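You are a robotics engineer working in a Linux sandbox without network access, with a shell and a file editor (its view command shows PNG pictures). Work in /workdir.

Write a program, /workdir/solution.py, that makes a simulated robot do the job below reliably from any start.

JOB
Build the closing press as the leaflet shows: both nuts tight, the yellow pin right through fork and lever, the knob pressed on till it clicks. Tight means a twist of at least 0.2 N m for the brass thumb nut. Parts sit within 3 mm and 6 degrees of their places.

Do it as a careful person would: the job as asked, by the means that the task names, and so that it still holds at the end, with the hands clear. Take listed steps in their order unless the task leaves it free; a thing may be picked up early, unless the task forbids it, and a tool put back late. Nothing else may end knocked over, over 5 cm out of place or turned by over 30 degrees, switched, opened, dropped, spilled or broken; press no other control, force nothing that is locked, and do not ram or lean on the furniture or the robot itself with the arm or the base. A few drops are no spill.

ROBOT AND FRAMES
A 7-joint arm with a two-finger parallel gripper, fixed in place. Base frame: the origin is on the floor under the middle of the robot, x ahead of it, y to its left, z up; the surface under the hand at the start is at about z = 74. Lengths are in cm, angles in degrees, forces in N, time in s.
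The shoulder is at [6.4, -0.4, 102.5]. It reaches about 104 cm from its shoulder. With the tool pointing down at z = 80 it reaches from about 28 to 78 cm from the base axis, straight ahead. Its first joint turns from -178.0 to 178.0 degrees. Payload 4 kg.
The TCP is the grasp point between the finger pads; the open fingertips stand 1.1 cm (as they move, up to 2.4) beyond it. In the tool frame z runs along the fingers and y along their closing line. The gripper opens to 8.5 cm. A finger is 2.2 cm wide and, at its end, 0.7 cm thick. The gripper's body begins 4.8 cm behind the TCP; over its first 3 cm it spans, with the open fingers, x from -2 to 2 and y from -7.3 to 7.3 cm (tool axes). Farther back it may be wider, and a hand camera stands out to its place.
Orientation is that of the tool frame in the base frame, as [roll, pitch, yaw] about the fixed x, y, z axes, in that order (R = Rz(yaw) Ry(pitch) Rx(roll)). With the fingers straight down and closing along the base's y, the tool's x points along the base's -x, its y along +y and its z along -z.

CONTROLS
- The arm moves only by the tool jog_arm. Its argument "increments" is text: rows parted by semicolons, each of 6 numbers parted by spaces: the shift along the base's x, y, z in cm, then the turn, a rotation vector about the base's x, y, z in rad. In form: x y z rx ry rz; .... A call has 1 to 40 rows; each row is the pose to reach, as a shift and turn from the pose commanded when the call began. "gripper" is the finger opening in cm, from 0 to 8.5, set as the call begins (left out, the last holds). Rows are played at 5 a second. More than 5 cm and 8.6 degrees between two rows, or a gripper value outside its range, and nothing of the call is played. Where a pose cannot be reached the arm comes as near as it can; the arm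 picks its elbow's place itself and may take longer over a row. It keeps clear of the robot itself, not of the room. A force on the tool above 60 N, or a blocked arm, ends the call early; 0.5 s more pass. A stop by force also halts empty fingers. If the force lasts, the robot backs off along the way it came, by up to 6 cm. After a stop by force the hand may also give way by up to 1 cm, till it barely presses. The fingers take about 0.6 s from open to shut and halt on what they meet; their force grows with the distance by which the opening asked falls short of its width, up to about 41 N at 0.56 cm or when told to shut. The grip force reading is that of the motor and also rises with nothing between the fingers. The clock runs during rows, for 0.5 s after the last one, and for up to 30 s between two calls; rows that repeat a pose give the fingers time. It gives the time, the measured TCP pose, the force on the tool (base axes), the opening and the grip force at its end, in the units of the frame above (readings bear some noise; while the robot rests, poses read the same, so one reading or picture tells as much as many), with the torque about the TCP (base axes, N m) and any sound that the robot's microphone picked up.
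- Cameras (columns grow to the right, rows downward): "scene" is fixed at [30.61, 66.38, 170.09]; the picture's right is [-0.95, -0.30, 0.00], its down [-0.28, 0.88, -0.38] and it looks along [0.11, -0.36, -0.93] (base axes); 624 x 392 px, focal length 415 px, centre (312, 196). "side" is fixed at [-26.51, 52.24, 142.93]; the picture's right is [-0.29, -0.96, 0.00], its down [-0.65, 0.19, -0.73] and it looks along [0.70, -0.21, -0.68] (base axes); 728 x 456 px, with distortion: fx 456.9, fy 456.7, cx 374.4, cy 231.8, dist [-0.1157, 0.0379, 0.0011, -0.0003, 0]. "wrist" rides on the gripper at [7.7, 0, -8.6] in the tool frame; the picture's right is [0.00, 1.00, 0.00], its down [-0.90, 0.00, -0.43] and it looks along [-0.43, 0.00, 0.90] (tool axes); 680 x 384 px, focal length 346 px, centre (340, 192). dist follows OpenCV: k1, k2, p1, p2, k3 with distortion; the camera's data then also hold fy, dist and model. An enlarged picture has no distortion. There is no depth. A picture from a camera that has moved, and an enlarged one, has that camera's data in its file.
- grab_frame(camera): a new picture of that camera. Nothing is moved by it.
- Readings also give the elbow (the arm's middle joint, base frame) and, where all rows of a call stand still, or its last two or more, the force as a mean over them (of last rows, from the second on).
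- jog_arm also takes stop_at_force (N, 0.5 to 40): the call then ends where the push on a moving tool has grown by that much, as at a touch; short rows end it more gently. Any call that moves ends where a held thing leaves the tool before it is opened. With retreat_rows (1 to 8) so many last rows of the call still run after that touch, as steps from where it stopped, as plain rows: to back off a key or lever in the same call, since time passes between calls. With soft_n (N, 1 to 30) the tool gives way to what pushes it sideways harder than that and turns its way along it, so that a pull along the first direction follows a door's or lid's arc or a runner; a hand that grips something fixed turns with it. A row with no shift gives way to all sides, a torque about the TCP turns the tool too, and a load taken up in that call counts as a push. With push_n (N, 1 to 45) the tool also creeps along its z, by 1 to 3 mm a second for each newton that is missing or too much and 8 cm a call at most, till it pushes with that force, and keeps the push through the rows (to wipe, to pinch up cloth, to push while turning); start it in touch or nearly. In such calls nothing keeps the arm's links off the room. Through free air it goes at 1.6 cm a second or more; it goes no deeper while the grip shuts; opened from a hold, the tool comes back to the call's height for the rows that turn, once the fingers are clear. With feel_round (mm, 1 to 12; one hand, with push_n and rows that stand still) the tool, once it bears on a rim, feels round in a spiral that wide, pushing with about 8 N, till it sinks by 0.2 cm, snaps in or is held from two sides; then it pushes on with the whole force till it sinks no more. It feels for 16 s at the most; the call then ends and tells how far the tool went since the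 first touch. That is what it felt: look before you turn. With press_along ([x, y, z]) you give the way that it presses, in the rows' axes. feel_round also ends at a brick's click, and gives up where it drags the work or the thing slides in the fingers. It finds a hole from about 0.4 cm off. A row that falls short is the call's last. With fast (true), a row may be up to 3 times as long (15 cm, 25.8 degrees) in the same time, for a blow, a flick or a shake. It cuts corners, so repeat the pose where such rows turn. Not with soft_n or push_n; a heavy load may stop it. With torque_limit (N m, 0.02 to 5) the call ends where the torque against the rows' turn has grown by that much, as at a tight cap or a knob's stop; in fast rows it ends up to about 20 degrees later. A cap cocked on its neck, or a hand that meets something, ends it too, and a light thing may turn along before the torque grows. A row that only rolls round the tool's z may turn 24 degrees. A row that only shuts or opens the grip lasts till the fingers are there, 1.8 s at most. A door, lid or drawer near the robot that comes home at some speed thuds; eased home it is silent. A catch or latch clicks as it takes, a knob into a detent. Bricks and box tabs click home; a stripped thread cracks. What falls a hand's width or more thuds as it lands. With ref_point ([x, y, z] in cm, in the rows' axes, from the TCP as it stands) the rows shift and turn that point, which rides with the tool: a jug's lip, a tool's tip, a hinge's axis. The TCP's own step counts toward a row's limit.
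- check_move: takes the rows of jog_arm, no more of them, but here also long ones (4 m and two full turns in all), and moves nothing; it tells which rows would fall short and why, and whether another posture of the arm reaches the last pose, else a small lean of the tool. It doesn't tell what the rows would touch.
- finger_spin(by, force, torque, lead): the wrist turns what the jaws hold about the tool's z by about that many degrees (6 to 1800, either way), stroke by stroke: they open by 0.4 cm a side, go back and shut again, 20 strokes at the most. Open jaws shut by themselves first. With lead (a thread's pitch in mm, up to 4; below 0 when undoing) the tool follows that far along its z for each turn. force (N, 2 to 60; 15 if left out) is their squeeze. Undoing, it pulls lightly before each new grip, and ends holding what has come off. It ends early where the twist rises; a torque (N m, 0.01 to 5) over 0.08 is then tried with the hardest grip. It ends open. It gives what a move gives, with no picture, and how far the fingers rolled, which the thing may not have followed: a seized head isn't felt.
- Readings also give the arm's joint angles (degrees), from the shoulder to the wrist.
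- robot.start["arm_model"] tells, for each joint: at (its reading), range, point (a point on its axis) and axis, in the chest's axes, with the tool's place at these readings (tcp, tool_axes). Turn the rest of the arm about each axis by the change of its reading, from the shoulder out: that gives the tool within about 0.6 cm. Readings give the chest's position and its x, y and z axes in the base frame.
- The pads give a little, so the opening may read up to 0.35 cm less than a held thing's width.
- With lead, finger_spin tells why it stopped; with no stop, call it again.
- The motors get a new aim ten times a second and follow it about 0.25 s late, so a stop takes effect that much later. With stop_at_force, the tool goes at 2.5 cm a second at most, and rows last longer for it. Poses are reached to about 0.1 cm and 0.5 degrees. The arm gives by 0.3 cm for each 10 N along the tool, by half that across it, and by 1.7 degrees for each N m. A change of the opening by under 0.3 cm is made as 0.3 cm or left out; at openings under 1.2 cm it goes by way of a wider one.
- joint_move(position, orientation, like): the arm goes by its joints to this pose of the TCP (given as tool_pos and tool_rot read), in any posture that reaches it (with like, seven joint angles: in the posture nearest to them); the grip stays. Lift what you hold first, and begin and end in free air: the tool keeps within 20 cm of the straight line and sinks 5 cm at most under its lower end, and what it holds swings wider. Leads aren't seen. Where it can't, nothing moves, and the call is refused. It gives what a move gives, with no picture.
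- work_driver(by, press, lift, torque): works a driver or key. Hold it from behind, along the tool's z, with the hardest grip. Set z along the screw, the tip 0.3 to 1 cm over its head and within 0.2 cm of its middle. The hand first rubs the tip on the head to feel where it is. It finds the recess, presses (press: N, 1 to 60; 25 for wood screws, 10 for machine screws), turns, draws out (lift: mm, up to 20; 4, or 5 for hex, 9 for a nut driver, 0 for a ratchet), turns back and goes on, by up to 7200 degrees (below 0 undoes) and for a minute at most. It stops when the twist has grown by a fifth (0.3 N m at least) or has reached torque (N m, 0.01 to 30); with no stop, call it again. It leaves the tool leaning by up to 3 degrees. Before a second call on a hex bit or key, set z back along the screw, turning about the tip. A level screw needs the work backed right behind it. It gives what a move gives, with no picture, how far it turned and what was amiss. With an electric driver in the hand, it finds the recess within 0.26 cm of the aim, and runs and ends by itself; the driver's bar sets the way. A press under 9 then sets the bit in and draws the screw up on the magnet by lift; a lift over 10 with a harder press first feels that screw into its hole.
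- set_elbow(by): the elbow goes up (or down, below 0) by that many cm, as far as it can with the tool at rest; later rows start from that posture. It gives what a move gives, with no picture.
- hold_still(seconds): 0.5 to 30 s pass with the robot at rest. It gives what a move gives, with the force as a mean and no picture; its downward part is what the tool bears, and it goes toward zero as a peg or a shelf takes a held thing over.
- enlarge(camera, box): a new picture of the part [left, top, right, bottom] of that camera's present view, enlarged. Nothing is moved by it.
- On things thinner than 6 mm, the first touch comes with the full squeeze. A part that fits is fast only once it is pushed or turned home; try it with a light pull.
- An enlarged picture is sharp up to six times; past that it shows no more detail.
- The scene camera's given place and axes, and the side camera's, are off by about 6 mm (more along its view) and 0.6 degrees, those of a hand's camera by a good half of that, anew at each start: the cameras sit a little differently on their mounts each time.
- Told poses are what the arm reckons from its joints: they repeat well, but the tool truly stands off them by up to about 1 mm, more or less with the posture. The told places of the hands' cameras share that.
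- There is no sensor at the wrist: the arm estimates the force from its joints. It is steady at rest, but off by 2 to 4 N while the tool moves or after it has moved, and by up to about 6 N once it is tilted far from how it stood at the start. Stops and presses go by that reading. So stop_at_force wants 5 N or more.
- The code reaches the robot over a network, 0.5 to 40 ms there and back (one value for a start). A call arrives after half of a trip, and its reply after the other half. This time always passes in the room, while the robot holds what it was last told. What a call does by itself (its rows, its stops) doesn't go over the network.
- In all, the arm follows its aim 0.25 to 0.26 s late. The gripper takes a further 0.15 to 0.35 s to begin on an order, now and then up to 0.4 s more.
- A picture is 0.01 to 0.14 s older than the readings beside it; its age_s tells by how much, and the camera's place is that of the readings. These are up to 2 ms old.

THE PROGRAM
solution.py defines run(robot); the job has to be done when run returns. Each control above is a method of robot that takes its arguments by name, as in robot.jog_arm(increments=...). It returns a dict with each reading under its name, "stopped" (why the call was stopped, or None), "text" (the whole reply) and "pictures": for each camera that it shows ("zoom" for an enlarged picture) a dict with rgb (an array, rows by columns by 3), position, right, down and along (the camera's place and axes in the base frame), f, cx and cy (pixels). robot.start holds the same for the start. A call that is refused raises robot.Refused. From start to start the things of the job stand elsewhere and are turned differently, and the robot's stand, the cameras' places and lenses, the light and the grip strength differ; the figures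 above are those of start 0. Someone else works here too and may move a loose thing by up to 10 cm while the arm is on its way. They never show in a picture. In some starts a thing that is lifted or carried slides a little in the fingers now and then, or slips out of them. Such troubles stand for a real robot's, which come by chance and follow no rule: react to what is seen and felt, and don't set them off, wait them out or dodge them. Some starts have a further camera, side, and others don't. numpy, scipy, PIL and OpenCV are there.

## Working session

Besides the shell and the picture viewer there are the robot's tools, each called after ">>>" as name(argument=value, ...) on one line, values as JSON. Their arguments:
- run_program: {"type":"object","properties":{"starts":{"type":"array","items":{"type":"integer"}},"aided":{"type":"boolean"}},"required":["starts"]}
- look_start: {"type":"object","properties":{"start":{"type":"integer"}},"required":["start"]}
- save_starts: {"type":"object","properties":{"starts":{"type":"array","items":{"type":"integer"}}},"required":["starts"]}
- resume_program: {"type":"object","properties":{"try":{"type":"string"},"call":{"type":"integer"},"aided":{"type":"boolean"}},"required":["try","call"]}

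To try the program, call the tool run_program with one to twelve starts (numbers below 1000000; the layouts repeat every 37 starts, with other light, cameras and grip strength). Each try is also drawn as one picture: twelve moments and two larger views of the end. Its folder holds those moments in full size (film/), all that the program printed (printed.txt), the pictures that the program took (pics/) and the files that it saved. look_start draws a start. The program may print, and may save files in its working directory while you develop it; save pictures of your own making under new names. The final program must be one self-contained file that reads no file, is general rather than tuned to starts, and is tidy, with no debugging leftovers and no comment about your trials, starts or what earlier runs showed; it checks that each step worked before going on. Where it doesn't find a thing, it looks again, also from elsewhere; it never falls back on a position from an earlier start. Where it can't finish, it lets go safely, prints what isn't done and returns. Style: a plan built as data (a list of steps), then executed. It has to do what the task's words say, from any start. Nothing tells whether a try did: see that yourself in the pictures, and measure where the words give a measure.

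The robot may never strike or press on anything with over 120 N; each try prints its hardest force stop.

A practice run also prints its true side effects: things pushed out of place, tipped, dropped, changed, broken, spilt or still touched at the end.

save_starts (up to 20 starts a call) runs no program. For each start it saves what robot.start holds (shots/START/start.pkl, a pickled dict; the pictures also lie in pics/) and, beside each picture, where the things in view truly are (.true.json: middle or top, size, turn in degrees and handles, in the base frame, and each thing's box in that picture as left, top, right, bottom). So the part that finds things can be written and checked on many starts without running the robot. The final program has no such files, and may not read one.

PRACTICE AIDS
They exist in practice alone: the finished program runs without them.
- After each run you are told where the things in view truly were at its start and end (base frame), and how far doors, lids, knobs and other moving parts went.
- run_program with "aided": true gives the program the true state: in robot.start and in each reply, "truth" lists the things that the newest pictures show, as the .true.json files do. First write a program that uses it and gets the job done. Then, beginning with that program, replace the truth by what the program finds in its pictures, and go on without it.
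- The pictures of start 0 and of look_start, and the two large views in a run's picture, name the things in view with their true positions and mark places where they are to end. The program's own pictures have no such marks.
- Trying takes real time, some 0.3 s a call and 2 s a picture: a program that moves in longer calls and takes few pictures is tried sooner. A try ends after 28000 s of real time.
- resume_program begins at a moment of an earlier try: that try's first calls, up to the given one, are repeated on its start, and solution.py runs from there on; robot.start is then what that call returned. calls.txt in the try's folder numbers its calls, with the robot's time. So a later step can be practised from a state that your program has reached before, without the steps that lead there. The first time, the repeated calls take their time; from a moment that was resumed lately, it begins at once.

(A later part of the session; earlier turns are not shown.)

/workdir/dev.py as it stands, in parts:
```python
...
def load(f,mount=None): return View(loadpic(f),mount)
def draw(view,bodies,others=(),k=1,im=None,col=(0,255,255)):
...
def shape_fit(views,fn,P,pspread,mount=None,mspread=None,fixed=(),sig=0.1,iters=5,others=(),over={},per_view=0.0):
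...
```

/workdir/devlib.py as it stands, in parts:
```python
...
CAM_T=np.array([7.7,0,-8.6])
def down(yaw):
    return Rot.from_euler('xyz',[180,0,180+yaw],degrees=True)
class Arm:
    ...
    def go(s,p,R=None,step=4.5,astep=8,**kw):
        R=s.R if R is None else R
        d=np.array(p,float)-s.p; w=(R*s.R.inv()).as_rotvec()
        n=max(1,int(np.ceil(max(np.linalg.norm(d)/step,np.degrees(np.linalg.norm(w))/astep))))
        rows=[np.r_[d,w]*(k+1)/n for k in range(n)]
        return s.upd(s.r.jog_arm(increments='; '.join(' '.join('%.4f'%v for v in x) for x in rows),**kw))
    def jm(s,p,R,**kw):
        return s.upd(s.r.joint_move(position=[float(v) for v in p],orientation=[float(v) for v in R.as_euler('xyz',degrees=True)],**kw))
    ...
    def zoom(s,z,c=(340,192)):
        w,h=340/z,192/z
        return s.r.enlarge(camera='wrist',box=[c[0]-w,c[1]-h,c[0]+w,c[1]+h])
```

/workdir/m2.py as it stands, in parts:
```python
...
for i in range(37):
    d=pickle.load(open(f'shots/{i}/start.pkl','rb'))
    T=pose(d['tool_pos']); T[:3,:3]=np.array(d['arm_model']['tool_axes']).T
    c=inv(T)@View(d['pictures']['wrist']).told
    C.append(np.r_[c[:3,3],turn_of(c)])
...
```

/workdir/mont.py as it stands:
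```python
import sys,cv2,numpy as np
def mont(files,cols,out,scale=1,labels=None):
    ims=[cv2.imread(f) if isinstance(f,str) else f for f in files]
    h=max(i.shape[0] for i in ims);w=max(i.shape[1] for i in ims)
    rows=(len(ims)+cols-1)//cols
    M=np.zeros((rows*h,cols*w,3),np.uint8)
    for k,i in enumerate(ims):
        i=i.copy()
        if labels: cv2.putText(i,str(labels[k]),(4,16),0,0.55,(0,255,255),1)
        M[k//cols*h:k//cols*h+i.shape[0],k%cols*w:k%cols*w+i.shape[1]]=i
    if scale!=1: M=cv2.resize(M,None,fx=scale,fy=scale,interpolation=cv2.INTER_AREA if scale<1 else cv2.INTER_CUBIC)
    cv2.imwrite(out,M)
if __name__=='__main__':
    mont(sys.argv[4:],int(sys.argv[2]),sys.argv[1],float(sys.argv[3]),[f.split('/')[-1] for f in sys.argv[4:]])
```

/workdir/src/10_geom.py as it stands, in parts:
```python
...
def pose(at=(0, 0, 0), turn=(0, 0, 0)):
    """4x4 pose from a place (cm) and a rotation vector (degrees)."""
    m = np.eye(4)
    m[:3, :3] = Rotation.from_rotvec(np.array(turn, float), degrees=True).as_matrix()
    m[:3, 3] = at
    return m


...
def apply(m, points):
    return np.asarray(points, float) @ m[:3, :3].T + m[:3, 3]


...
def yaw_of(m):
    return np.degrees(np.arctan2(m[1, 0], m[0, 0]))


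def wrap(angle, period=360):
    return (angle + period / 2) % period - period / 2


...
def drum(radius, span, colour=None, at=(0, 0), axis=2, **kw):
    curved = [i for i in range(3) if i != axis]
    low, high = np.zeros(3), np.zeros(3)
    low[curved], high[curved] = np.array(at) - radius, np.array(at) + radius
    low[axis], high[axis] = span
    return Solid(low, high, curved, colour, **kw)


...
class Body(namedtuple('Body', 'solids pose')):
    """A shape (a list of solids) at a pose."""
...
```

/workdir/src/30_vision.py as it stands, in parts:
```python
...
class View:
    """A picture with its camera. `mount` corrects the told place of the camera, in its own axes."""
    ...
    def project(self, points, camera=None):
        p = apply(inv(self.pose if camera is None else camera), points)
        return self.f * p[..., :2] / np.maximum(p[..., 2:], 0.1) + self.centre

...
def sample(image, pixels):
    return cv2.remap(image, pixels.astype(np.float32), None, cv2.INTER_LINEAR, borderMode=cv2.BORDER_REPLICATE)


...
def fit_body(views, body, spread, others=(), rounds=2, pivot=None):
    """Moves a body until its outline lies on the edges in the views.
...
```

View /workdir/v/a.png

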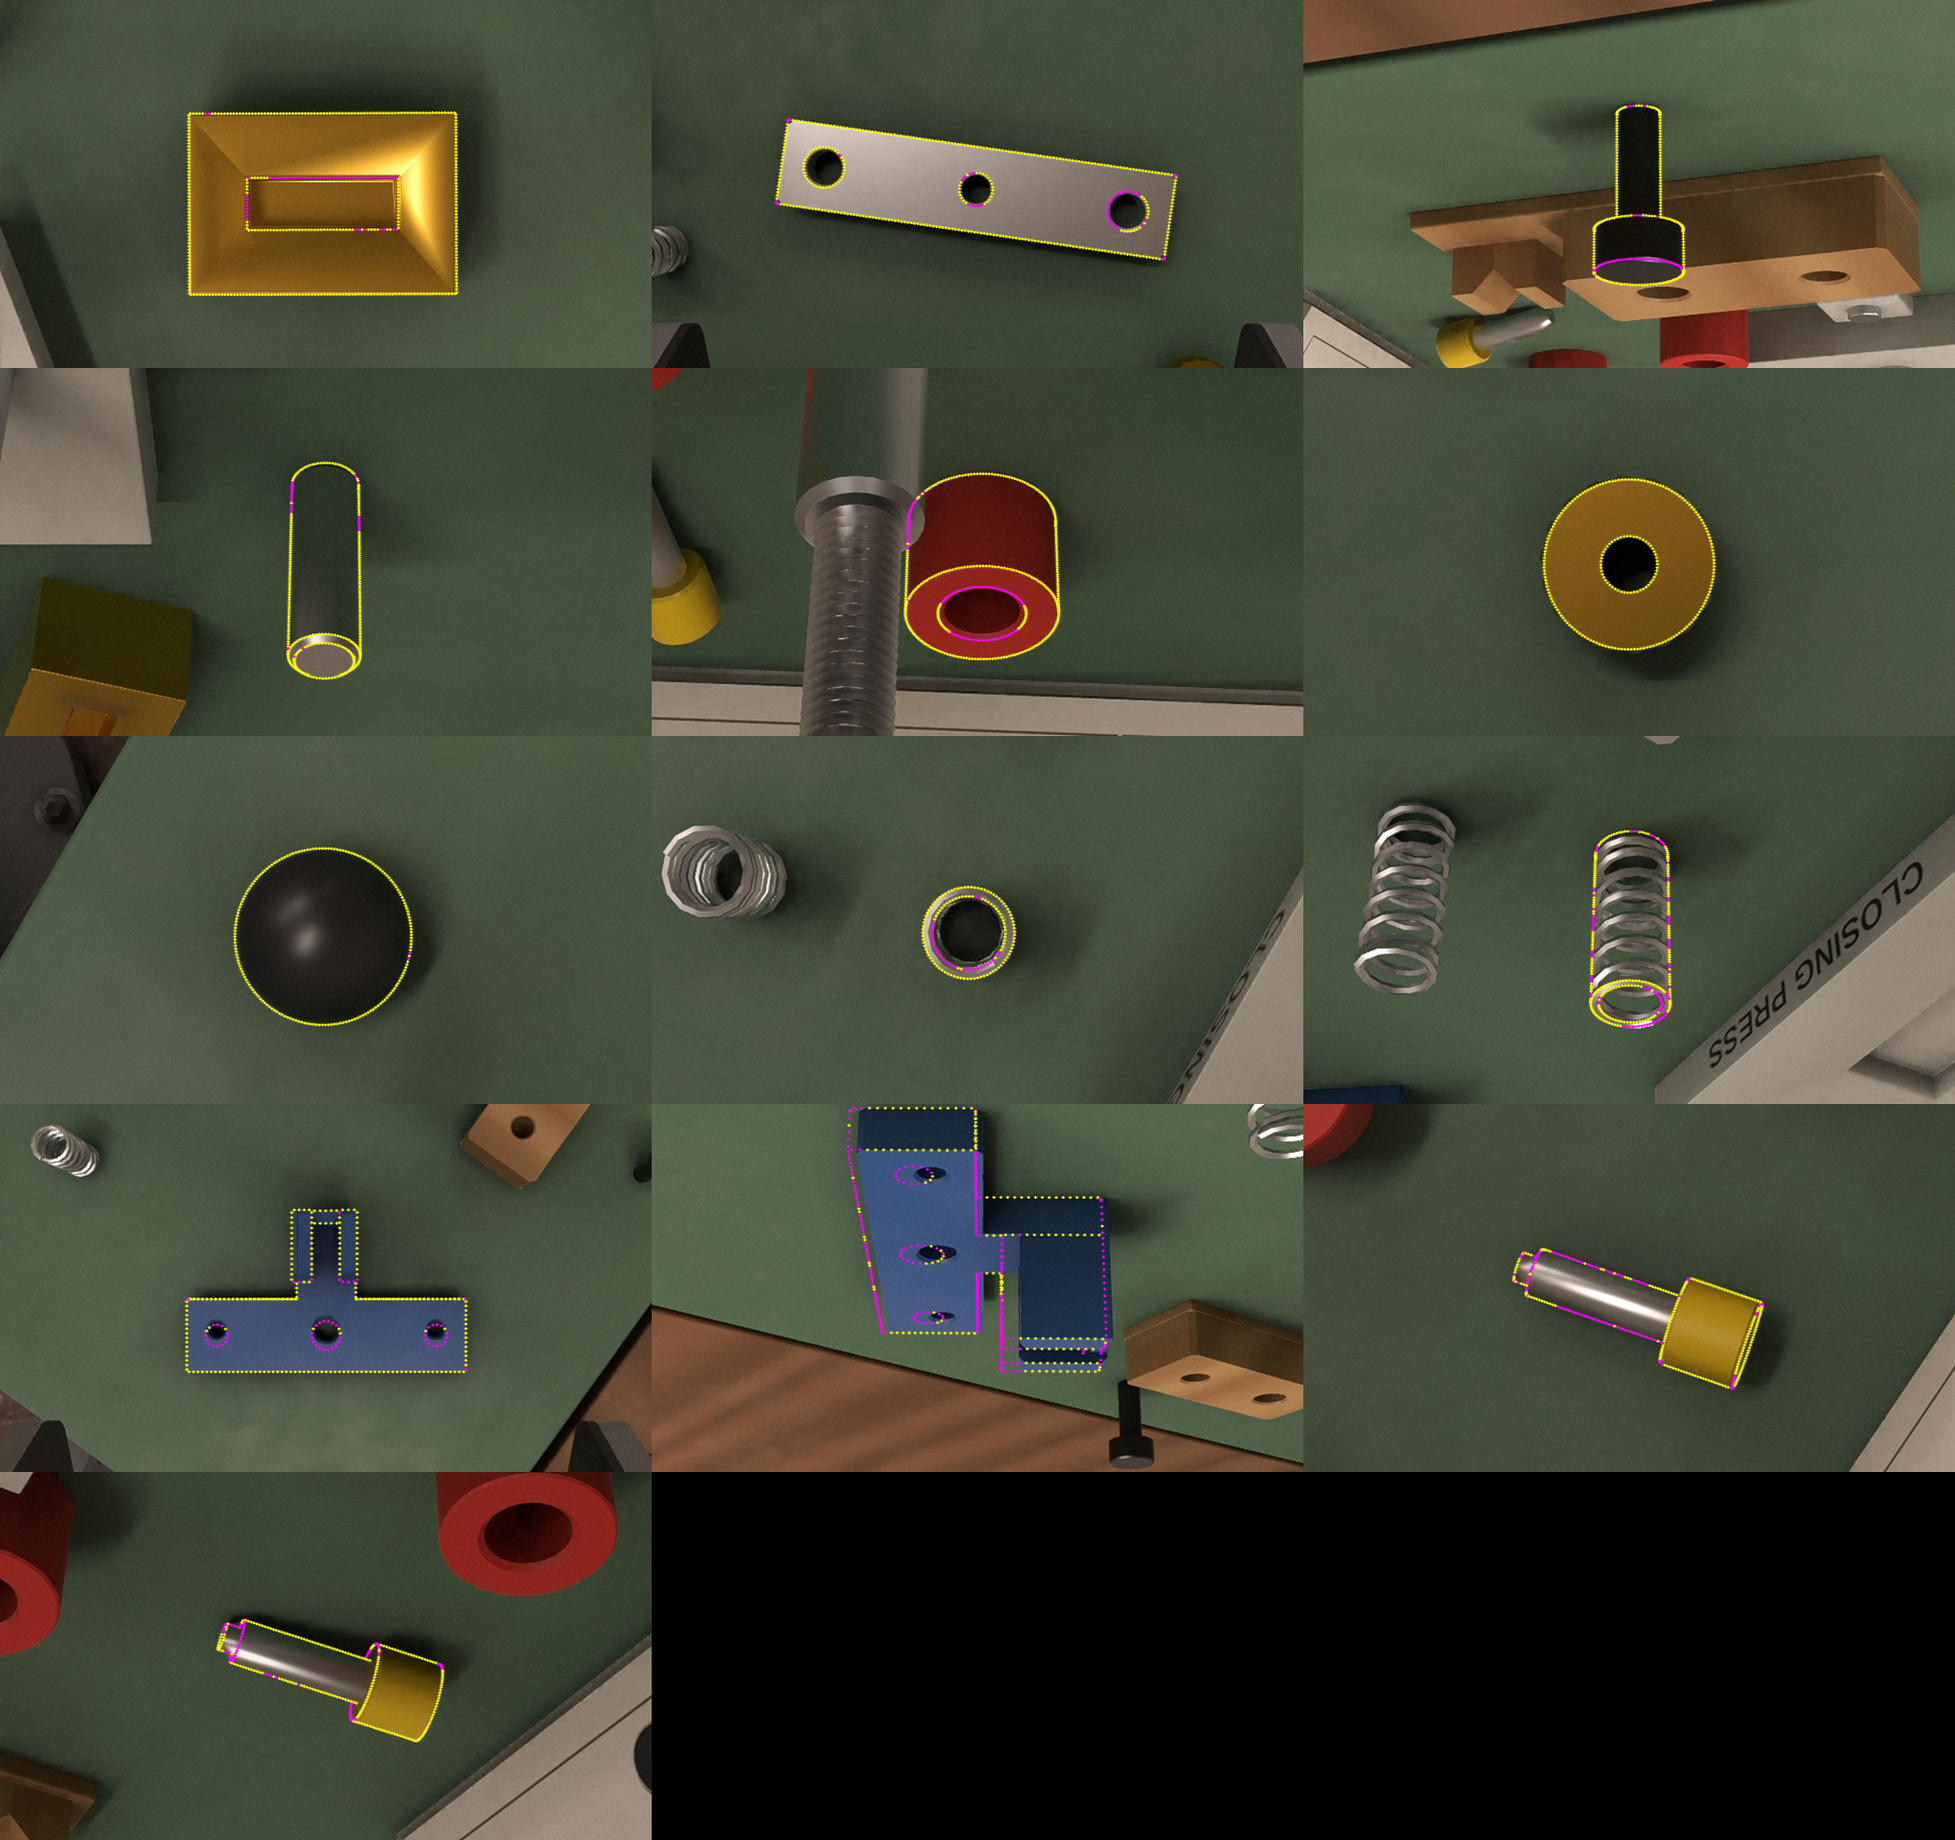

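```bash
cd /workdir; cat > m5.py <<'E'
from dev import *
def base(L=7.8,W=4.5,H=1.6,tx=10,ty=1.2,th=0.6,px=5.5,ps=9.5,pt=12.75,pr=0.59,tr=0.29):
    s=[box(L,W,(0,H)),box((L,tx),ty,(0,th)),box((-tx,-L),ty,(0,th))]
    for x in (-px,px): s+=[drum(pr,(H,ps),at=(x,0)),drum(0.4,(ps,pt-.15),at=(x,0),drawn=False),drum(tr,(pt-.15,pt),at=(x,0))]
    return s
B3=pose((50.89,15.45,74),(0,0,-90))
ref={'pin rack':inv(pose((54,-2.5,74),(0,0,-90)))@B3,'red catch cup':inv(pose((38.5,50,74),(0,0,-90)))@B3}
im=np.full((700,1000,3),255,np.uint8); out={}
cols={'brass die':(0,160,200),'ram bar':(100,100,100),'black punch':(0,0,0),'blue bridge':(255,0,0),'push rod':(200,200,0),'steel lever':(200,0,200),'yellow pivot pin':(0,255,255),'return spring':(0,200,0),'red spacer':(0,0,255),'black ball knob':(60,60,60),'brass thumb nut':(0,100,160)}
for i in range(37):
    d=pickle.load(open(f'shots/{i}/start.pkl','rb'));T={}
    for c in d['pictures']:
        for t in json.load(open(f'shots/{i}/pics/000_{c}.true.json'))['things']: T[(t['name'],tuple(t['centre']))]=t
    r=[t for t in T.values() if t['name'] in ref]
    if not r: print(i,'no ref',[t['name'] for t in T.values()][14:]); continue
    t=r[0];B=pose((*t['centre'][:2],74),(0,0,t['yaw']))@ref[t['name']]
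    v=View(d['pictures']['scene']); f=fit_body([v],Body(base(),B),(4,4,0,0,0,15))
    e=inv(B)@f.pose; out[i]=(f.pose,list(T.values()))
    az=np.degrees(np.arctan2(B[1,3],B[0,3]-6))
    print(i,B[:2,3],round(yaw_of(B)),'az-back',round(wrap(az-yaw_of(B)-90)),e[:2,3],round(yaw_of(e),1),round(f.score,2),'reach',[round(float(q)) for q in (min(np.hypot(t['centre'][0]-6,t['centre'][1]) for t in T.values() if t['name'] in cols),max(np.hypot(t['centre'][0]-6,t['centre'][1]) for t in T.values() if t['name'] in cols))],[(t['name'],t['tilt']) for t in T.values() if t['tilt'] and t['name']!='yellow pivot pin'])
    for t in T.values():
        p=apply(inv(B),t['centre']); cv2.circle(im,(int(550+p[0]*12),int(280-p[1]*12)),4,cols.get(t['name'],(180,180,255)),-1)
cv2.rectangle(im,(550-94,280-54),(550+94,280+54),(0,0,0),1)
for x in range(-40,40,10): cv2.putText(im,str(x),(550+x*12,690),0,.5,(0,0,0))
for y in range(-30,30,10): cv2.putText(im,str(y),(5,280-y*12),0,.5,(0,0,0))
cv2.imwrite('v/a.png',im); pickle.dump(out,open('layouts.pkl','wb'))
E
time python3 m5.py
```

```text
0 [39.208 39.793] -45 az-back 5 [-0.905 -0.161] -0.1 0.94 reach [36, 63] []
1 [46.308 46.893] -45 az-back 4 [-0.499 -0.627] 0.2 0.89 reach [38, 73] []
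2 [50.89  5.45] -90 az-back 7 [0.637 0.288] -0.3 0.86 reach [29, 59] []
3 [50.89 15.45] -90 az-back 19 [-0.968  0.699] -0.2 0.89 reach [30, 60] []
4 [32.108 46.893] -45 az-back 16 [-0.108 -0.663] -0.2 0.92 reach [35, 67] []
5 no ref []
6 [49.64 43.3 ] -38 az-back -7 [-3.669  1.216] -6.7 0.89 reach [40, 72] []
7 no ref []
8 [39.208 53.993] -45 az-back 13 [-0.71   0.535] 0.5 0.91 reach [42, 80] []
9 [42.708 43.393] -45 az-back 5 [ 0.747 -0.286] -0.6 0.91 reach [33, 71] []
10 [42.692 43.331] -45 az-back 5 [-0.234  0.455] -0.4 0.92 reach [36, 82] []
11 [50.89  0.45] -90 az-back 1 [ 0.574 -0.291] -0.3 0.92 reach [25, 57] []
12 [46.292 39.831] -45 az-back 0 [ 0.181 -0.568] 0.1 0.93 reach [34, 69] []
13 [50.89 -4.55] -90 az-back -6 [-0.772  1.222] -0.2 0.91 reach [22, 59] []
14 [42.708 50.493] -45 az-back 9 [-0.319  1.64 ] 0.7 0.91 reach [42, 75] []
15 [35.692 43.331] -45 az-back 11 [ 0.703 -0.353] -0.2 0.88 reach [30, 70] []
16 [65.89 10.45] -90 az-back 10 [-0.354  1.259] -0.0 0.88 reach [46, 82] []
17 [35.692 43.331] -45 az-back 11 [ 1.336 -1.245] -0.6 0.88 reach [35, 68] []
18 [29.993 43.182] -29 az-back 0 [2.255 5.774] -14.6 0.23 reach [32, 84] []
19 [39.192 39.831] -45 az-back 5 [-0.959 -0.109] 0.5 0.92 reach [28, 63] []
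20 [42.692 50.431] -45 az-back 9 [-0.521 -0.342] 0.3 0.98 reach [39, 89] []
21 [28.608 50.493] -45 az-back 21 [-0.492  1.017] 0.4 0.83 reach [30, 70] []
22 [49.808 43.393] -45 az-back 0 [-0.882 -0.308] 0.2 0.86 reach [40, 77] []
23 no ref []
24 [ 39.893 -32.108] -135 az-back 2 [ 0.559 -0.896] 0.0 0.91 reach [32, 61] [('brass thumb nut', 4)]
25 no ref []
26 [42.692 50.431] -45 az-back 9 [1.024 1.084] -0.4 0.92 reach [40, 81] []
27 [50.89 15.45] -90 az-back 19 [-0.843 -0.103] -0.3 0.92 reach [32, 65] []
28 [46.292 46.931] -45 az-back 4 [-0.053  0.025] -0.1 0.94 reach [42, 71] []
29 [35.708 50.493] -45 az-back 15 [-0.211 -0.678] 0.1 0.87 reach [38, 77] []
30 [39.192 46.931] -45 az-back 10 [-0.216 -0.864] 0.2 0.86 reach [34, 70] []
31 [49.792 43.431] -45 az-back 0 [ 0.559 -0.354] -0.7 0.96 reach [41, 76] []
32 [39.208 39.893] -45 az-back 5 [ 1.465 -0.107] 0.3 0.89 reach [31, 70] []
33 no ref ['grey outlet spout', 'yellow funnel']
34 [50.89  0.45] -90 az-back 1 [-0.4    0.787] -0.1 0.92 reach [28, 57] []
35 [35.608 43.393] -45 az-back 11 [-0.438  0.637] -0.2 0.93 reach [35, 73] []
36 [35.608 50.493] -45 az-back 15 [-0.572  0.565] -1.0 0.89 reach [34, 72] []
real	0m1.971s
user	0m3.279s
sys	0m0.179s
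```

View /workdir/v/a.png

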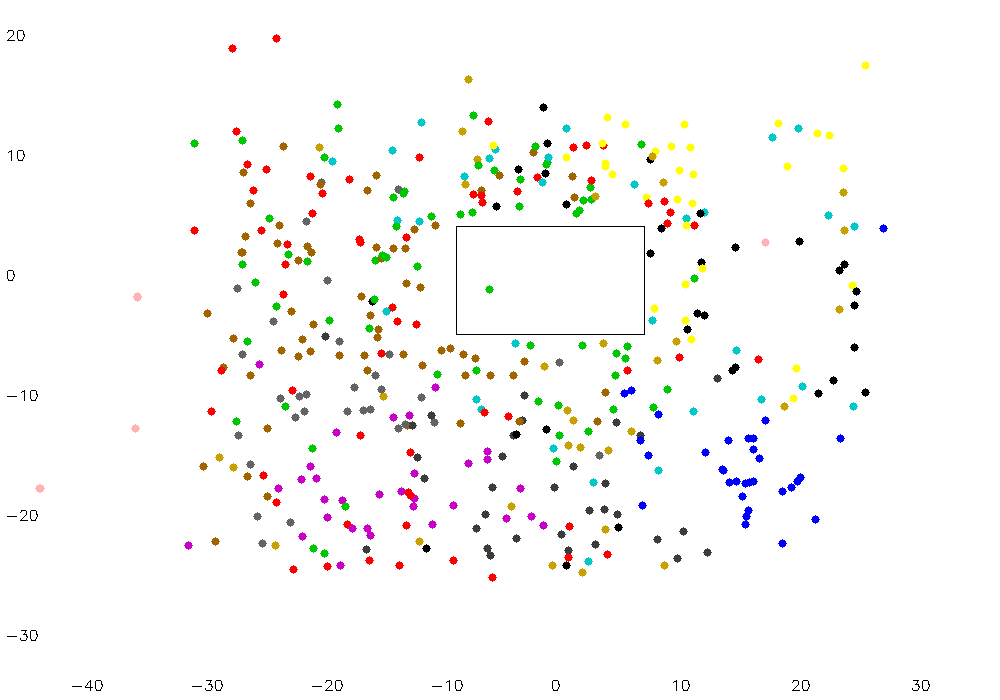

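```bash
cd /workdir
python3 -c "
import pickle,json,numpy as np
for i in range(37):
    d=pickle.load(open(f'shots/{i}/start.pkl','rb'));T={}
    for c in d['pictures']:
        for t in json.load(open(f'shots/{i}/pics/000_{c}.true.json'))['things']: T[(t['name'],tuple(t['centre']))]=t
    o=[(t['name'],round(float(np.hypot(t['centre'][0]-6,t['centre'][1])))) for t in list(T.values()) if not any(k in t['name'] for k in ('rack','cup','spout','funnel'))]
    o=[x for x in o if x[1]>71 or x[1]<29]
    if o: print(i,o)
"
cat devlib.py > solution.py; cat >> solution.py <<'E'
def run(robot):
    a=Arm(robot)
    T={}
    for t in robot.start['truth']: T.setdefault(t['name'],t)
    def look(c,yaw,tilt,d,z,tag):
        R=down(yaw)*Rot.from_euler('y',tilt,degrees=True)
        p=np.array(c)-d*R.apply([-0.4327,0,0.9015])-R.apply(CAM_T)
        az=np.degrees(np.arctan2(p[1],p[0]-6))
        q7=(yaw+180-az+180)%360-180
        try:
            if a.p[2]<99: a.go([a.p[0],a.p[1],100])
            a.jm([p[0],p[1],max(p[2],100)],down(yaw),like=[az,15,0,90,0,75,float(np.clip(q7,-170,170))])
            a.go([p[0],p[1],max(p[2],100)],R); a.go(p,R,step=3); robot.hold_still(seconds=0.5)
            a.zoom(z); print(tag,yaw,tilt,np.round(a.p-p,2),a.last['joint angles'],a.last['stopped'])
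        except robot.Refused as e: print(tag,yaw,tilt,e)
    B=[42.7,43.3,79]
    for yaw,d,z in ((90,46,1.7),(270,46,1.7),(180,27,1.15),(0,27,1.15),(135,27,1.15),(315,27,1.15)): look(B,yaw,0,d,z,'base')
    robot.enlarge(camera='wrist',box=[110,124,570,384])
    c=np.array(T['blue bridge']['centre'])
    F=c+Rot.from_euler('z',-143,degrees=True).apply([0,2.2,0.5])
    look(F,37,-35,32,3.5,'bridge right')
    look(F,127,-10,26,3.5,'bridge back')
    look(F,307,-10,26,3.5,'bridge front')
    look(F,217,25.6,26,4,'bridge top')
    look(c,217,25.6,30,1.3,'bridge top')
    c=T['steel lever']['centre']
    look(c,37,-35,30,3.5,'lever')
    look(c,217,25.6,30,3.5,'lever')
    cam=robot.start['pictures']['side']
    p=np.array([25,30,112.])
    a.go([a.p[0],a.p[1],105]); a.jm(p,down(180),like=[55,15,0,90,0,75,-50])
    v=p-cam['position']; v/=np.linalg.norm(v); z=np.array([0,0,-1.]); z-=v*(z@v); z/=np.linalg.norm(z)
    h=np.cross(z,v); print(v,z)
    for x,w in ((h,3),(v,3),(v,8.5),(v,0)):
        R=Rot.from_matrix(np.column_stack([x,np.cross(z,x),z]))
        a.go(p,R,gripper=w);a.go(p,R); print(a.last['tool_pos'],a.last['tool_rot'],a.last['width'])
        d=a.p-7*z-cam['position']; u=cam['cx']+cam['f']*(d@cam['right'])/(d@cam['along']); vv=cam['cy']+cam['f']*(d@cam['down'])/(d@cam['along'])
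        s=cam['f']/(d@cam['along'])
        robot.enlarge(camera='side',box=[u-18*s,vv-11.5*s,u+18*s,vv+11.5*s])
E
```

```text
1 [('yellow pivot pin', 73), ('return spring', 72), ('red spacer', 72)]
3 [('leaflet', 74)]
5 [('brass die', 72), ('push rod', 73), ('yellow pivot pin', 72), ('red spacer', 75)]
6 [('red spacer', 72)]
7 [('black punch', 74), ('return spring', 75)]
8 [('brass die', 80), ('yellow pivot pin', 72), ('red spacer', 72), ('return spring', 73), ('red spacer', 72)]
10 [('red spacer', 82)]
11 [('steel lever', 25), ('black ball knob', 26)]
13 [('black punch', 22), ('steel lever', 25), ('red spacer', 27)]
14 [('ram bar', 75), ('black punch', 72)]
16 [('push rod', 76), ('return spring', 82), ('return spring', 80), ('brass thumb nut', 72)]
18 [('red spacer', 84)]
19 [('brass die', 28)]
20 [('yellow pivot pin', 75), ('return spring', 72), ('red spacer', 89), ('brass thumb nut', 74)]
22 [('push rod', 74), ('yellow pivot pin', 77)]
23 [('red spacer', 75)]
24 [('leaflet', 76)]
26 [('yellow pivot pin', 81)]
29 [('red spacer', 77)]
31 [('yellow pivot pin', 76), ('return spring', 76), ('return spring', 73)]
33 [('brass die', 26), ('red spacer', 19), ('red spacer', 26), ('black ball knob', 23)]
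34 [('steel lever', 28), ('black ball knob', 28)]
35 [('red spacer', 73)]
36 [('brass thumb nut', 72)]
```

>>> run_program(starts=[10], aided=true)

```text
start 10: the program crashed; ended at 144 s after 76 calls; force stops 0; side effects: none; picture: runs/008_start10/film.png
truly, at the start (base frame, cm): brass die middle [26.0, 46.3, 75.1], turned -111.0 degrees; ram bar middle [11.5, 46.6, 74.7], turned -9.0 degrees; black punch middle [31.0, 52.5, 75.9], turned 112.0 degrees; blue bridge middle [40.3, 17.8, 76.5], turned -143.0 degrees; push rod middle [37.9, 25.7, 75.9], turned -154.0 degrees; steel lever middle [28.7, 32.8, 75.4], turned 37.0 degrees; yellow pivot pin middle [53.9, 38.5, 74.6], turned -14.0 degrees; return spring middle [29.8, 63.5, 76.2], turned 85.0 degrees; red spacer middle [26.1, 58.2, 75.0], turned -131.0 degrees; return spring middle [34.1, 33.6, 76.2], turned -65.0 degrees; red spacer middle [40.8, 73.7, 75.0], turned 156.0 degrees; black ball knob middle [23.2, 31.2, 75.3], turned -100.0 degrees; brass thumb nut middle [36.0, 53.7, 74.7], turned 48.0 degrees; brass thumb nut middle [50.1, 48.1, 74.7], turned -125.0 degrees; grey outlet spout middle [17.4, 66.7, 78.3], turned -45.0 degrees; red catch cup middle [9.5, 59.0, 76.4], turned -45.0 degrees
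truly, at the end (base frame, cm): brass die middle [26.0, 46.3, 75.1], turned -111.0 degrees; ram bar middle [11.5, 46.6, 74.7], turned -9.0 degrees; black punch middle [31.0, 52.5, 75.9], turned 112.0 degrees; blue bridge middle [40.3, 17.8, 76.5], turned -143.0 degrees; push rod middle [37.9, 25.7, 75.9], turned -154.0 degrees; steel lever middle [28.7, 32.8, 75.4], turned 37.0 degrees; yellow pivot pin middle [53.9, 38.5, 74.6], turned -14.0 degrees; return spring middle [29.8, 63.5, 76.2], turned 85.0 degrees; red spacer middle [26.1, 58.2, 75.0], turned -131.0 degrees; return spring middle [34.1, 33.6, 76.2], turned -65.0 degrees; red spacer middle [40.8, 73.7, 75.0], turned 156.0 degrees; black ball knob middle [23.2, 31.2, 75.3], turned -100.0 degrees; brass thumb nut middle [36.0, 53.7, 74.7], turned 48.0 degrees; brass thumb nut middle [50.1, 48.1, 74.7], turned -125.0 degrees
base 90 0 [-0.05 -0.03 -0.08] [54.8, 23.8, 25.6, 64.6, -10.5, 93.6, -121.6] None
base 270 0 it found no way there; nothing moved
base 180 0 [-0.01  0.09 -0.03] [56.3, 43.8, 20.9, 61.2, -14.8, 77.1, -37.5] None
base 0 0 [ 0.06  0.07 -0.  ] [55.5, 36.1, 4.9, 74.0, -3.1, 70.0, 129.5] None
base 135 0 [0.   0.05 0.03] [58.6, 40.3, 25.6, 68.9, -17.1, 74.3, -78.6] None
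base 315 0 [-0.   -0.03 -0.02] [60.1, 40.6, 13.2, 66.3, -8.9, 74.6, 87.9] None
bridge right 37 -35 [-0.01  0.02  9.56] [-19.1, -25.3, 5.4, 144.7, -37.6, 49.4, -96.4] None
bridge back 127 -10 [-0.04  0.02 -0.05] [9.3, 25.6, 0.5, 101.7, -11.0, 58.2, -55.9] None
bridge front 307 -10 [ 0.04 -0.06 -0.04] [39.3, 20.2, -2.1, 110.6, 13.8, 50.9, 77.0] None
bridge top 217 25.6 [-0.11  0.1  -0.06] [12.1, 4.9, -3.0, 136.9, -34.1, 16.7, 52.9] None
bridge top 217 25.6 [0.03 0.02 0.04] [13.0, -0.9, -6.9, 133.3, -18.6, 23.9, 32.2] None
lever 37 -35 [0.02 0.04 9.11] [48.7, -17.4, -38.7, 145.0, 32.7, 29.9, 102.9] None
lever 217 25.6 [ 0.01 -0.08 -0.01] [56.4, 3.8, -11.3, 131.3, 31.7, 26.2, -56.7] None
[-0.62981681  0.61855092 -0.46981437] [ 0.3351933  -0.3291975  -0.88276523]
[24.94, 30.01, 111.94] [151.8, 0.0, 45.1] 2.99
Traceback (most recent call last):
  File "solution.py", line 64, in run
    robot.enlarge(camera='side',box=[u-18*s,vv-11.5*s,u+18*s,vv+11.5*s])
    ~~~~~~~~~~~~~^^^^^^^^^^^^^^^^^^^^^^^^^^^^^^^^^^^^^^^^^^^^^^^^^^^^^^^
Refused: -55.420623052652076 is not a number from 0 to 456
```

```bash
cd /workdir; python3 mont.py v/a.png 3 1 $(ls runs/008_start10/pics/*zoom.png | tail -n +5)
cat devlib.py > solution.py; cat >> solution.py <<'E'
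def run(robot):
    a=Arm(robot)
    T={}
    for t in robot.start['truth']: T.setdefault(t['name'],t)
    cam=robot.start['pictures']['side']
    p=np.array([36,30,97.])
    a.go([a.p[0],a.p[1],105]); a.jm(p,down(180),like=[55,15,0,90,0,75,-50])
    v=p-cam['position']+[0,0,7]; v/=np.linalg.norm(v); z=np.array([0,0,-1.]); z-=v*(z@v); z/=np.linalg.norm(z)
    h=np.cross(z,v); print(v,z)
    for x,w in ((h,3),(v,3),(v,8.5),(v,0)):
        R=Rot.from_matrix(np.column_stack([x,np.cross(z,x),z]))
        a.go(p,R,gripper=w);a.go(p,R); print(a.last['tool_pos'],a.last['tool_rot'],a.last['width'])
        d=a.p-7*z-cam['position']; u=cam['cx']+cam['f']*(d@cam['right'])/(d@cam['along']); vv=cam['cy']+cam['f']*(d@cam['down'])/(d@cam['along'])
        s=cam['f']/(d@cam['along'])
        robot.enlarge(camera='side',box=[u-18*s,max(0,vv-11.5*s),u+18*s,vv+11.5*s])
    c=np.array(T['steel lever']['centre'])
    for cam in ('side','scene'):
      C=robot.start['pictures'][cam]
      for n in ('steel lever','blue bridge'):
        d=np.array(T[n]['centre'])-C['position']; u=C['cx']+C['f']*(d@C['right'])/(d@C['along']); vv=C['cy']+C['f']*(d@C['down'])/(d@C['along'])
        try: robot.enlarge(camera=cam,box=[u-55,max(0,vv-35),u+55,vv+35])
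        except Exception as e: print(e)
E
```

```text
(no output)
```

View /workdir/v/a.png

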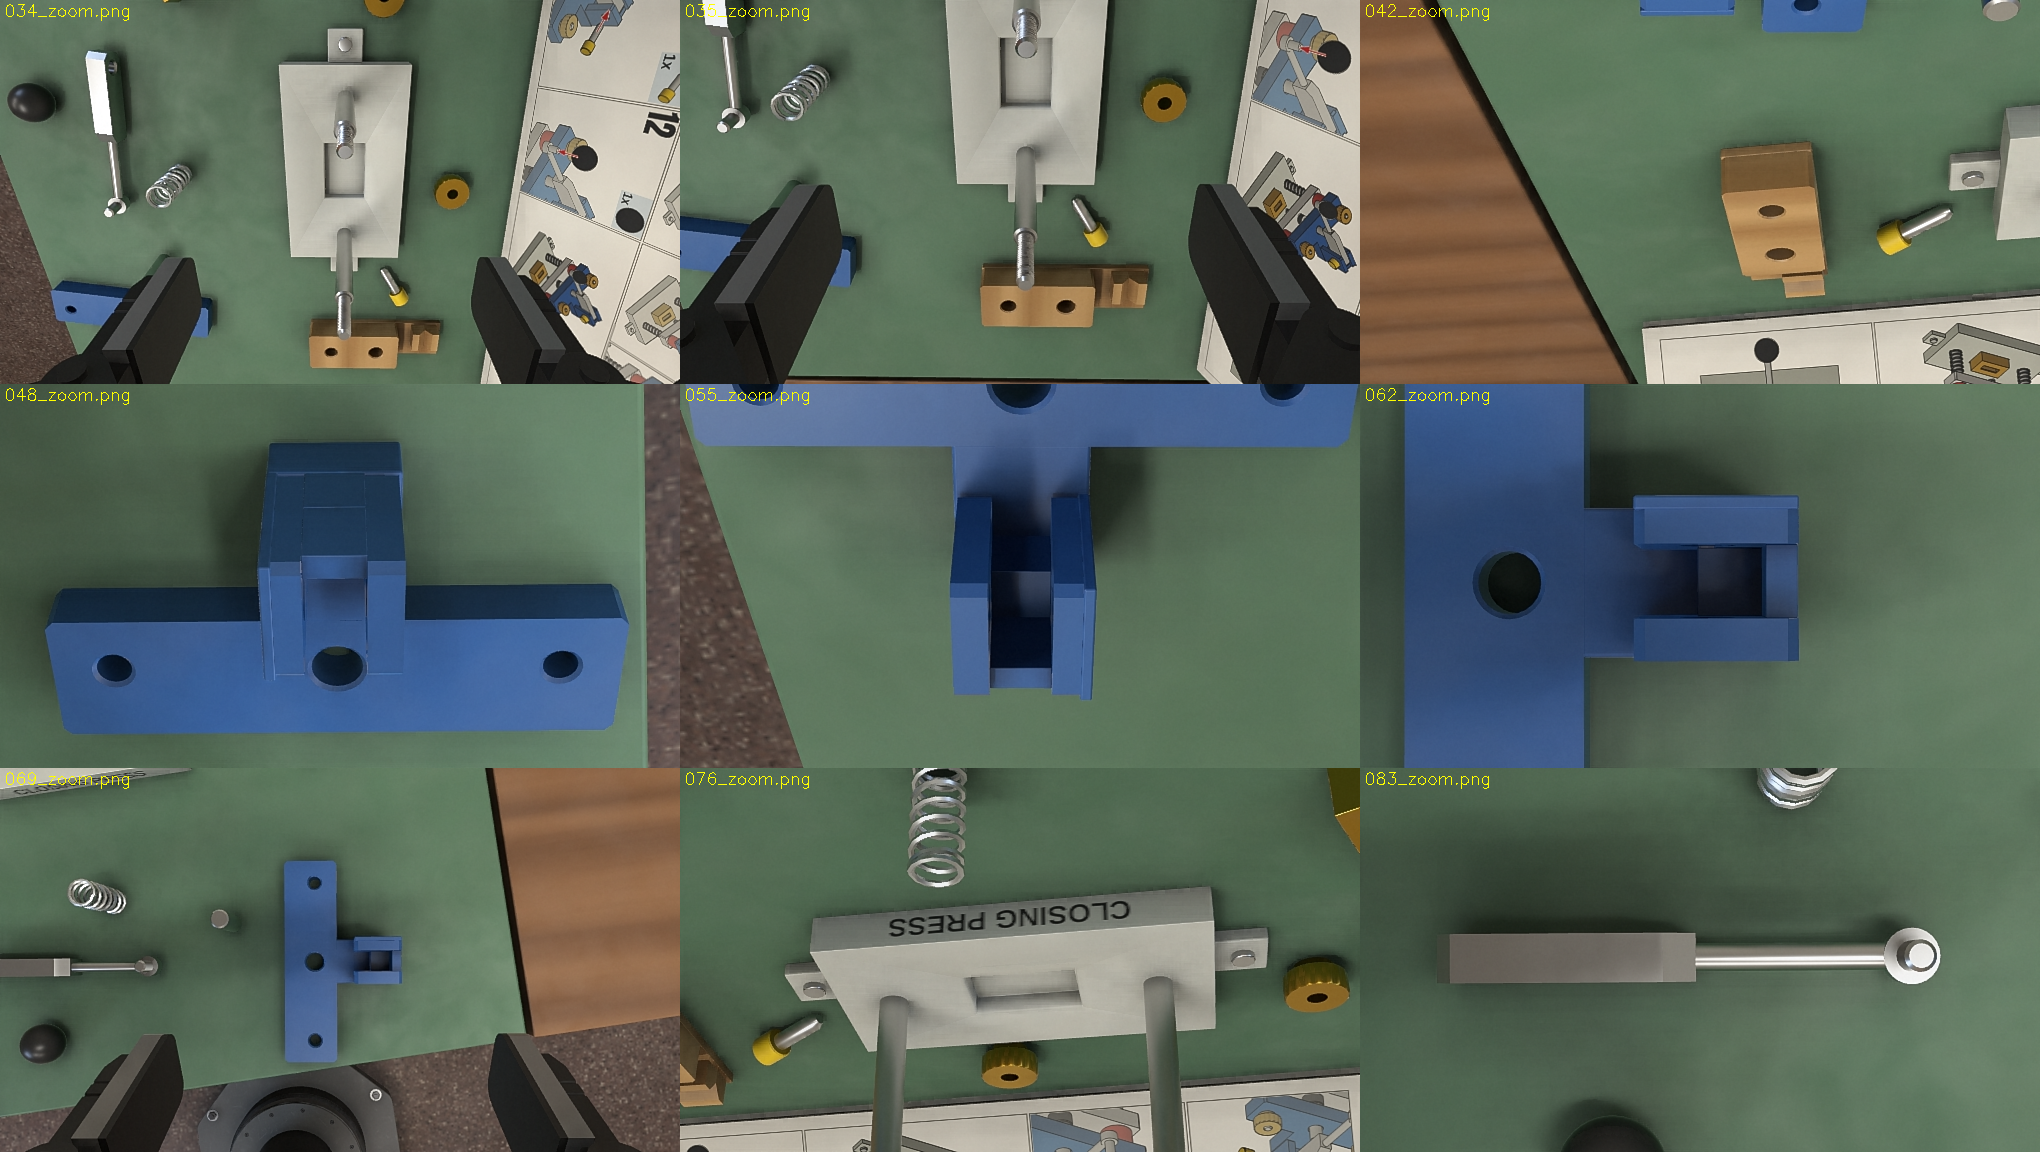

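>>> run_program(starts=[10], aided=true)

```text
start 10: the program ran to its end; ended at 20 s after 18 calls; force stops 0; side effects: none; picture: runs/009_start10/film.png
truly, at the start (base frame, cm): brass die middle [26.0, 46.3, 75.1], turned -111.0 degrees; ram bar middle [11.5, 46.6, 74.7], turned -9.0 degrees; black punch middle [31.0, 52.5, 75.9], turned 112.0 degrees; blue bridge middle [40.3, 17.8, 76.5], turned -143.0 degrees; push rod middle [37.9, 25.7, 75.9], turned -154.0 degrees; steel lever middle [28.7, 32.8, 75.4], turned 37.0 degrees; yellow pivot pin middle [53.9, 38.5, 74.6], turned -14.0 degrees; return spring middle [29.8, 63.5, 76.2], turned 85.0 degrees; red spacer middle [26.1, 58.2, 75.0], turned -131.0 degrees; return spring middle [34.1, 33.6, 76.2], turned -65.0 degrees; red spacer middle [40.8, 73.7, 75.0], turned 156.0 degrees; black ball knob middle [23.2, 31.2, 75.3], turned -100.0 degrees; brass thumb nut middle [36.0, 53.7, 74.7], turned 48.0 degrees; brass thumb nut middle [50.1, 48.1, 74.7], turned -125.0 degrees; grey outlet spout middle [17.4, 66.7, 78.3], turned -45.0 degrees; red catch cup middle [9.5, 59.0, 76.4], turned -45.0 degrees
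truly, at the end (base frame, cm): brass die middle [26.0, 46.3, 75.1], turned -111.0 degrees; ram bar middle [11.5, 46.6, 74.7], turned -9.0 degrees; black punch middle [31.0, 52.5, 75.9], turned 112.0 degrees; blue bridge middle [40.3, 17.8, 76.5], turned -143.0 degrees; push rod middle [37.9, 25.7, 75.9], turned -154.0 degrees; steel lever middle [28.7, 32.8, 75.4], turned 37.0 degrees; yellow pivot pin middle [53.9, 38.5, 74.6], turned -14.0 degrees; return spring middle [29.8, 63.5, 76.2], turned 85.0 degrees; red spacer middle [26.1, 58.2, 75.0], turned -131.0 degrees; return spring middle [34.1, 33.6, 76.2], turned -65.0 degrees; red spacer middle [40.8, 73.7, 75.0], turned 156.0 degrees; black ball knob middle [23.2, 31.2, 75.3], turned -100.0 degrees; brass thumb nut middle [36.0, 53.7, 74.7], turned 48.0 degrees; brass thumb nut middle [50.1, 48.1, 74.7], turned -125.0 degrees; pin rack middle [57.6, 32.9, 75.1], turned -45.0 degrees; leaflet middle [63.0, 56.0, 87.3], turned -43.0 degrees
[-0.49526997  0.63520164 -0.59264368] [ 0.36440902 -0.46736774 -0.80546475]
[36.02, 29.96, 96.94] [143.4, 0.1, 37.9] 2.99
[36.0, 30.0, 97.07] [-179.9, 36.3, 128.0] 2.99
[35.95, 30.08, 97.0] [179.9, 36.4, 128.1] 8.53
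[36.0, 29.95, 97.01] [179.9, 36.4, 128.1] 0.0
```

```bash
cd /workdir; cat > m6.py <<'E'
from dev import *
fs=sorted(glob.glob('runs/009_start10/pics/*zoom.png'))
T=[([36.02, 29.96, 96.94],[143.4, 0.1, 37.9]),([36.0, 30.0, 97.07],[-179.9, 36.3, 128.0]),([35.95, 30.08, 97.0],[179.9, 36.4, 128.1]),([36.0, 29.95, 97.01],[179.9, 36.4, 128.1])]
ims=[]
for k,(f,(p,r)) in enumerate(zip(fs,T)):
    v=load(f); P=pose(p); P[:3,:3]=Rotation.from_euler('xyz',r,degrees=True).as_matrix()
    a,z=np.meshgrid(np.arange(-11,11,1/22),np.arange(-18,4,1/22))
    pts=np.stack([a if k==0 else 0*a,0*a if k==0 else a,z],-1)
    im=sample(v.rgb,v.project(apply(P,pts)))[:,:,::-1]
    im=(255*(im/255.)**0.6).astype(np.uint8).copy()
    for g in range(-10,11,2):
        x=int((g+11)*22); im[::3,x]=(0,255,255); cv2.putText(im,str(g),(x-5,12),0,.4,(0,0,255))
    for g in range(-16,4,2):
        y=int((g+18)*22); im[y,::3]=(0,255,255); cv2.putText(im,str(g),(0,y),0,.4,(0,0,255))
    ims.append(im)
mont(ims,4,'v/a.png'); mont([cv2.resize(cv2.imread(f),(510,320)) for f in fs[4:]],4,'v/b.png')
cv2.imwrite('v/a.png',np.vstack([cv2.imread('v/a.png'),cv2.resize(cv2.imread('v/b.png'),(1936,304))]))
E
python3 m6.py
```

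```text
(no output)
```

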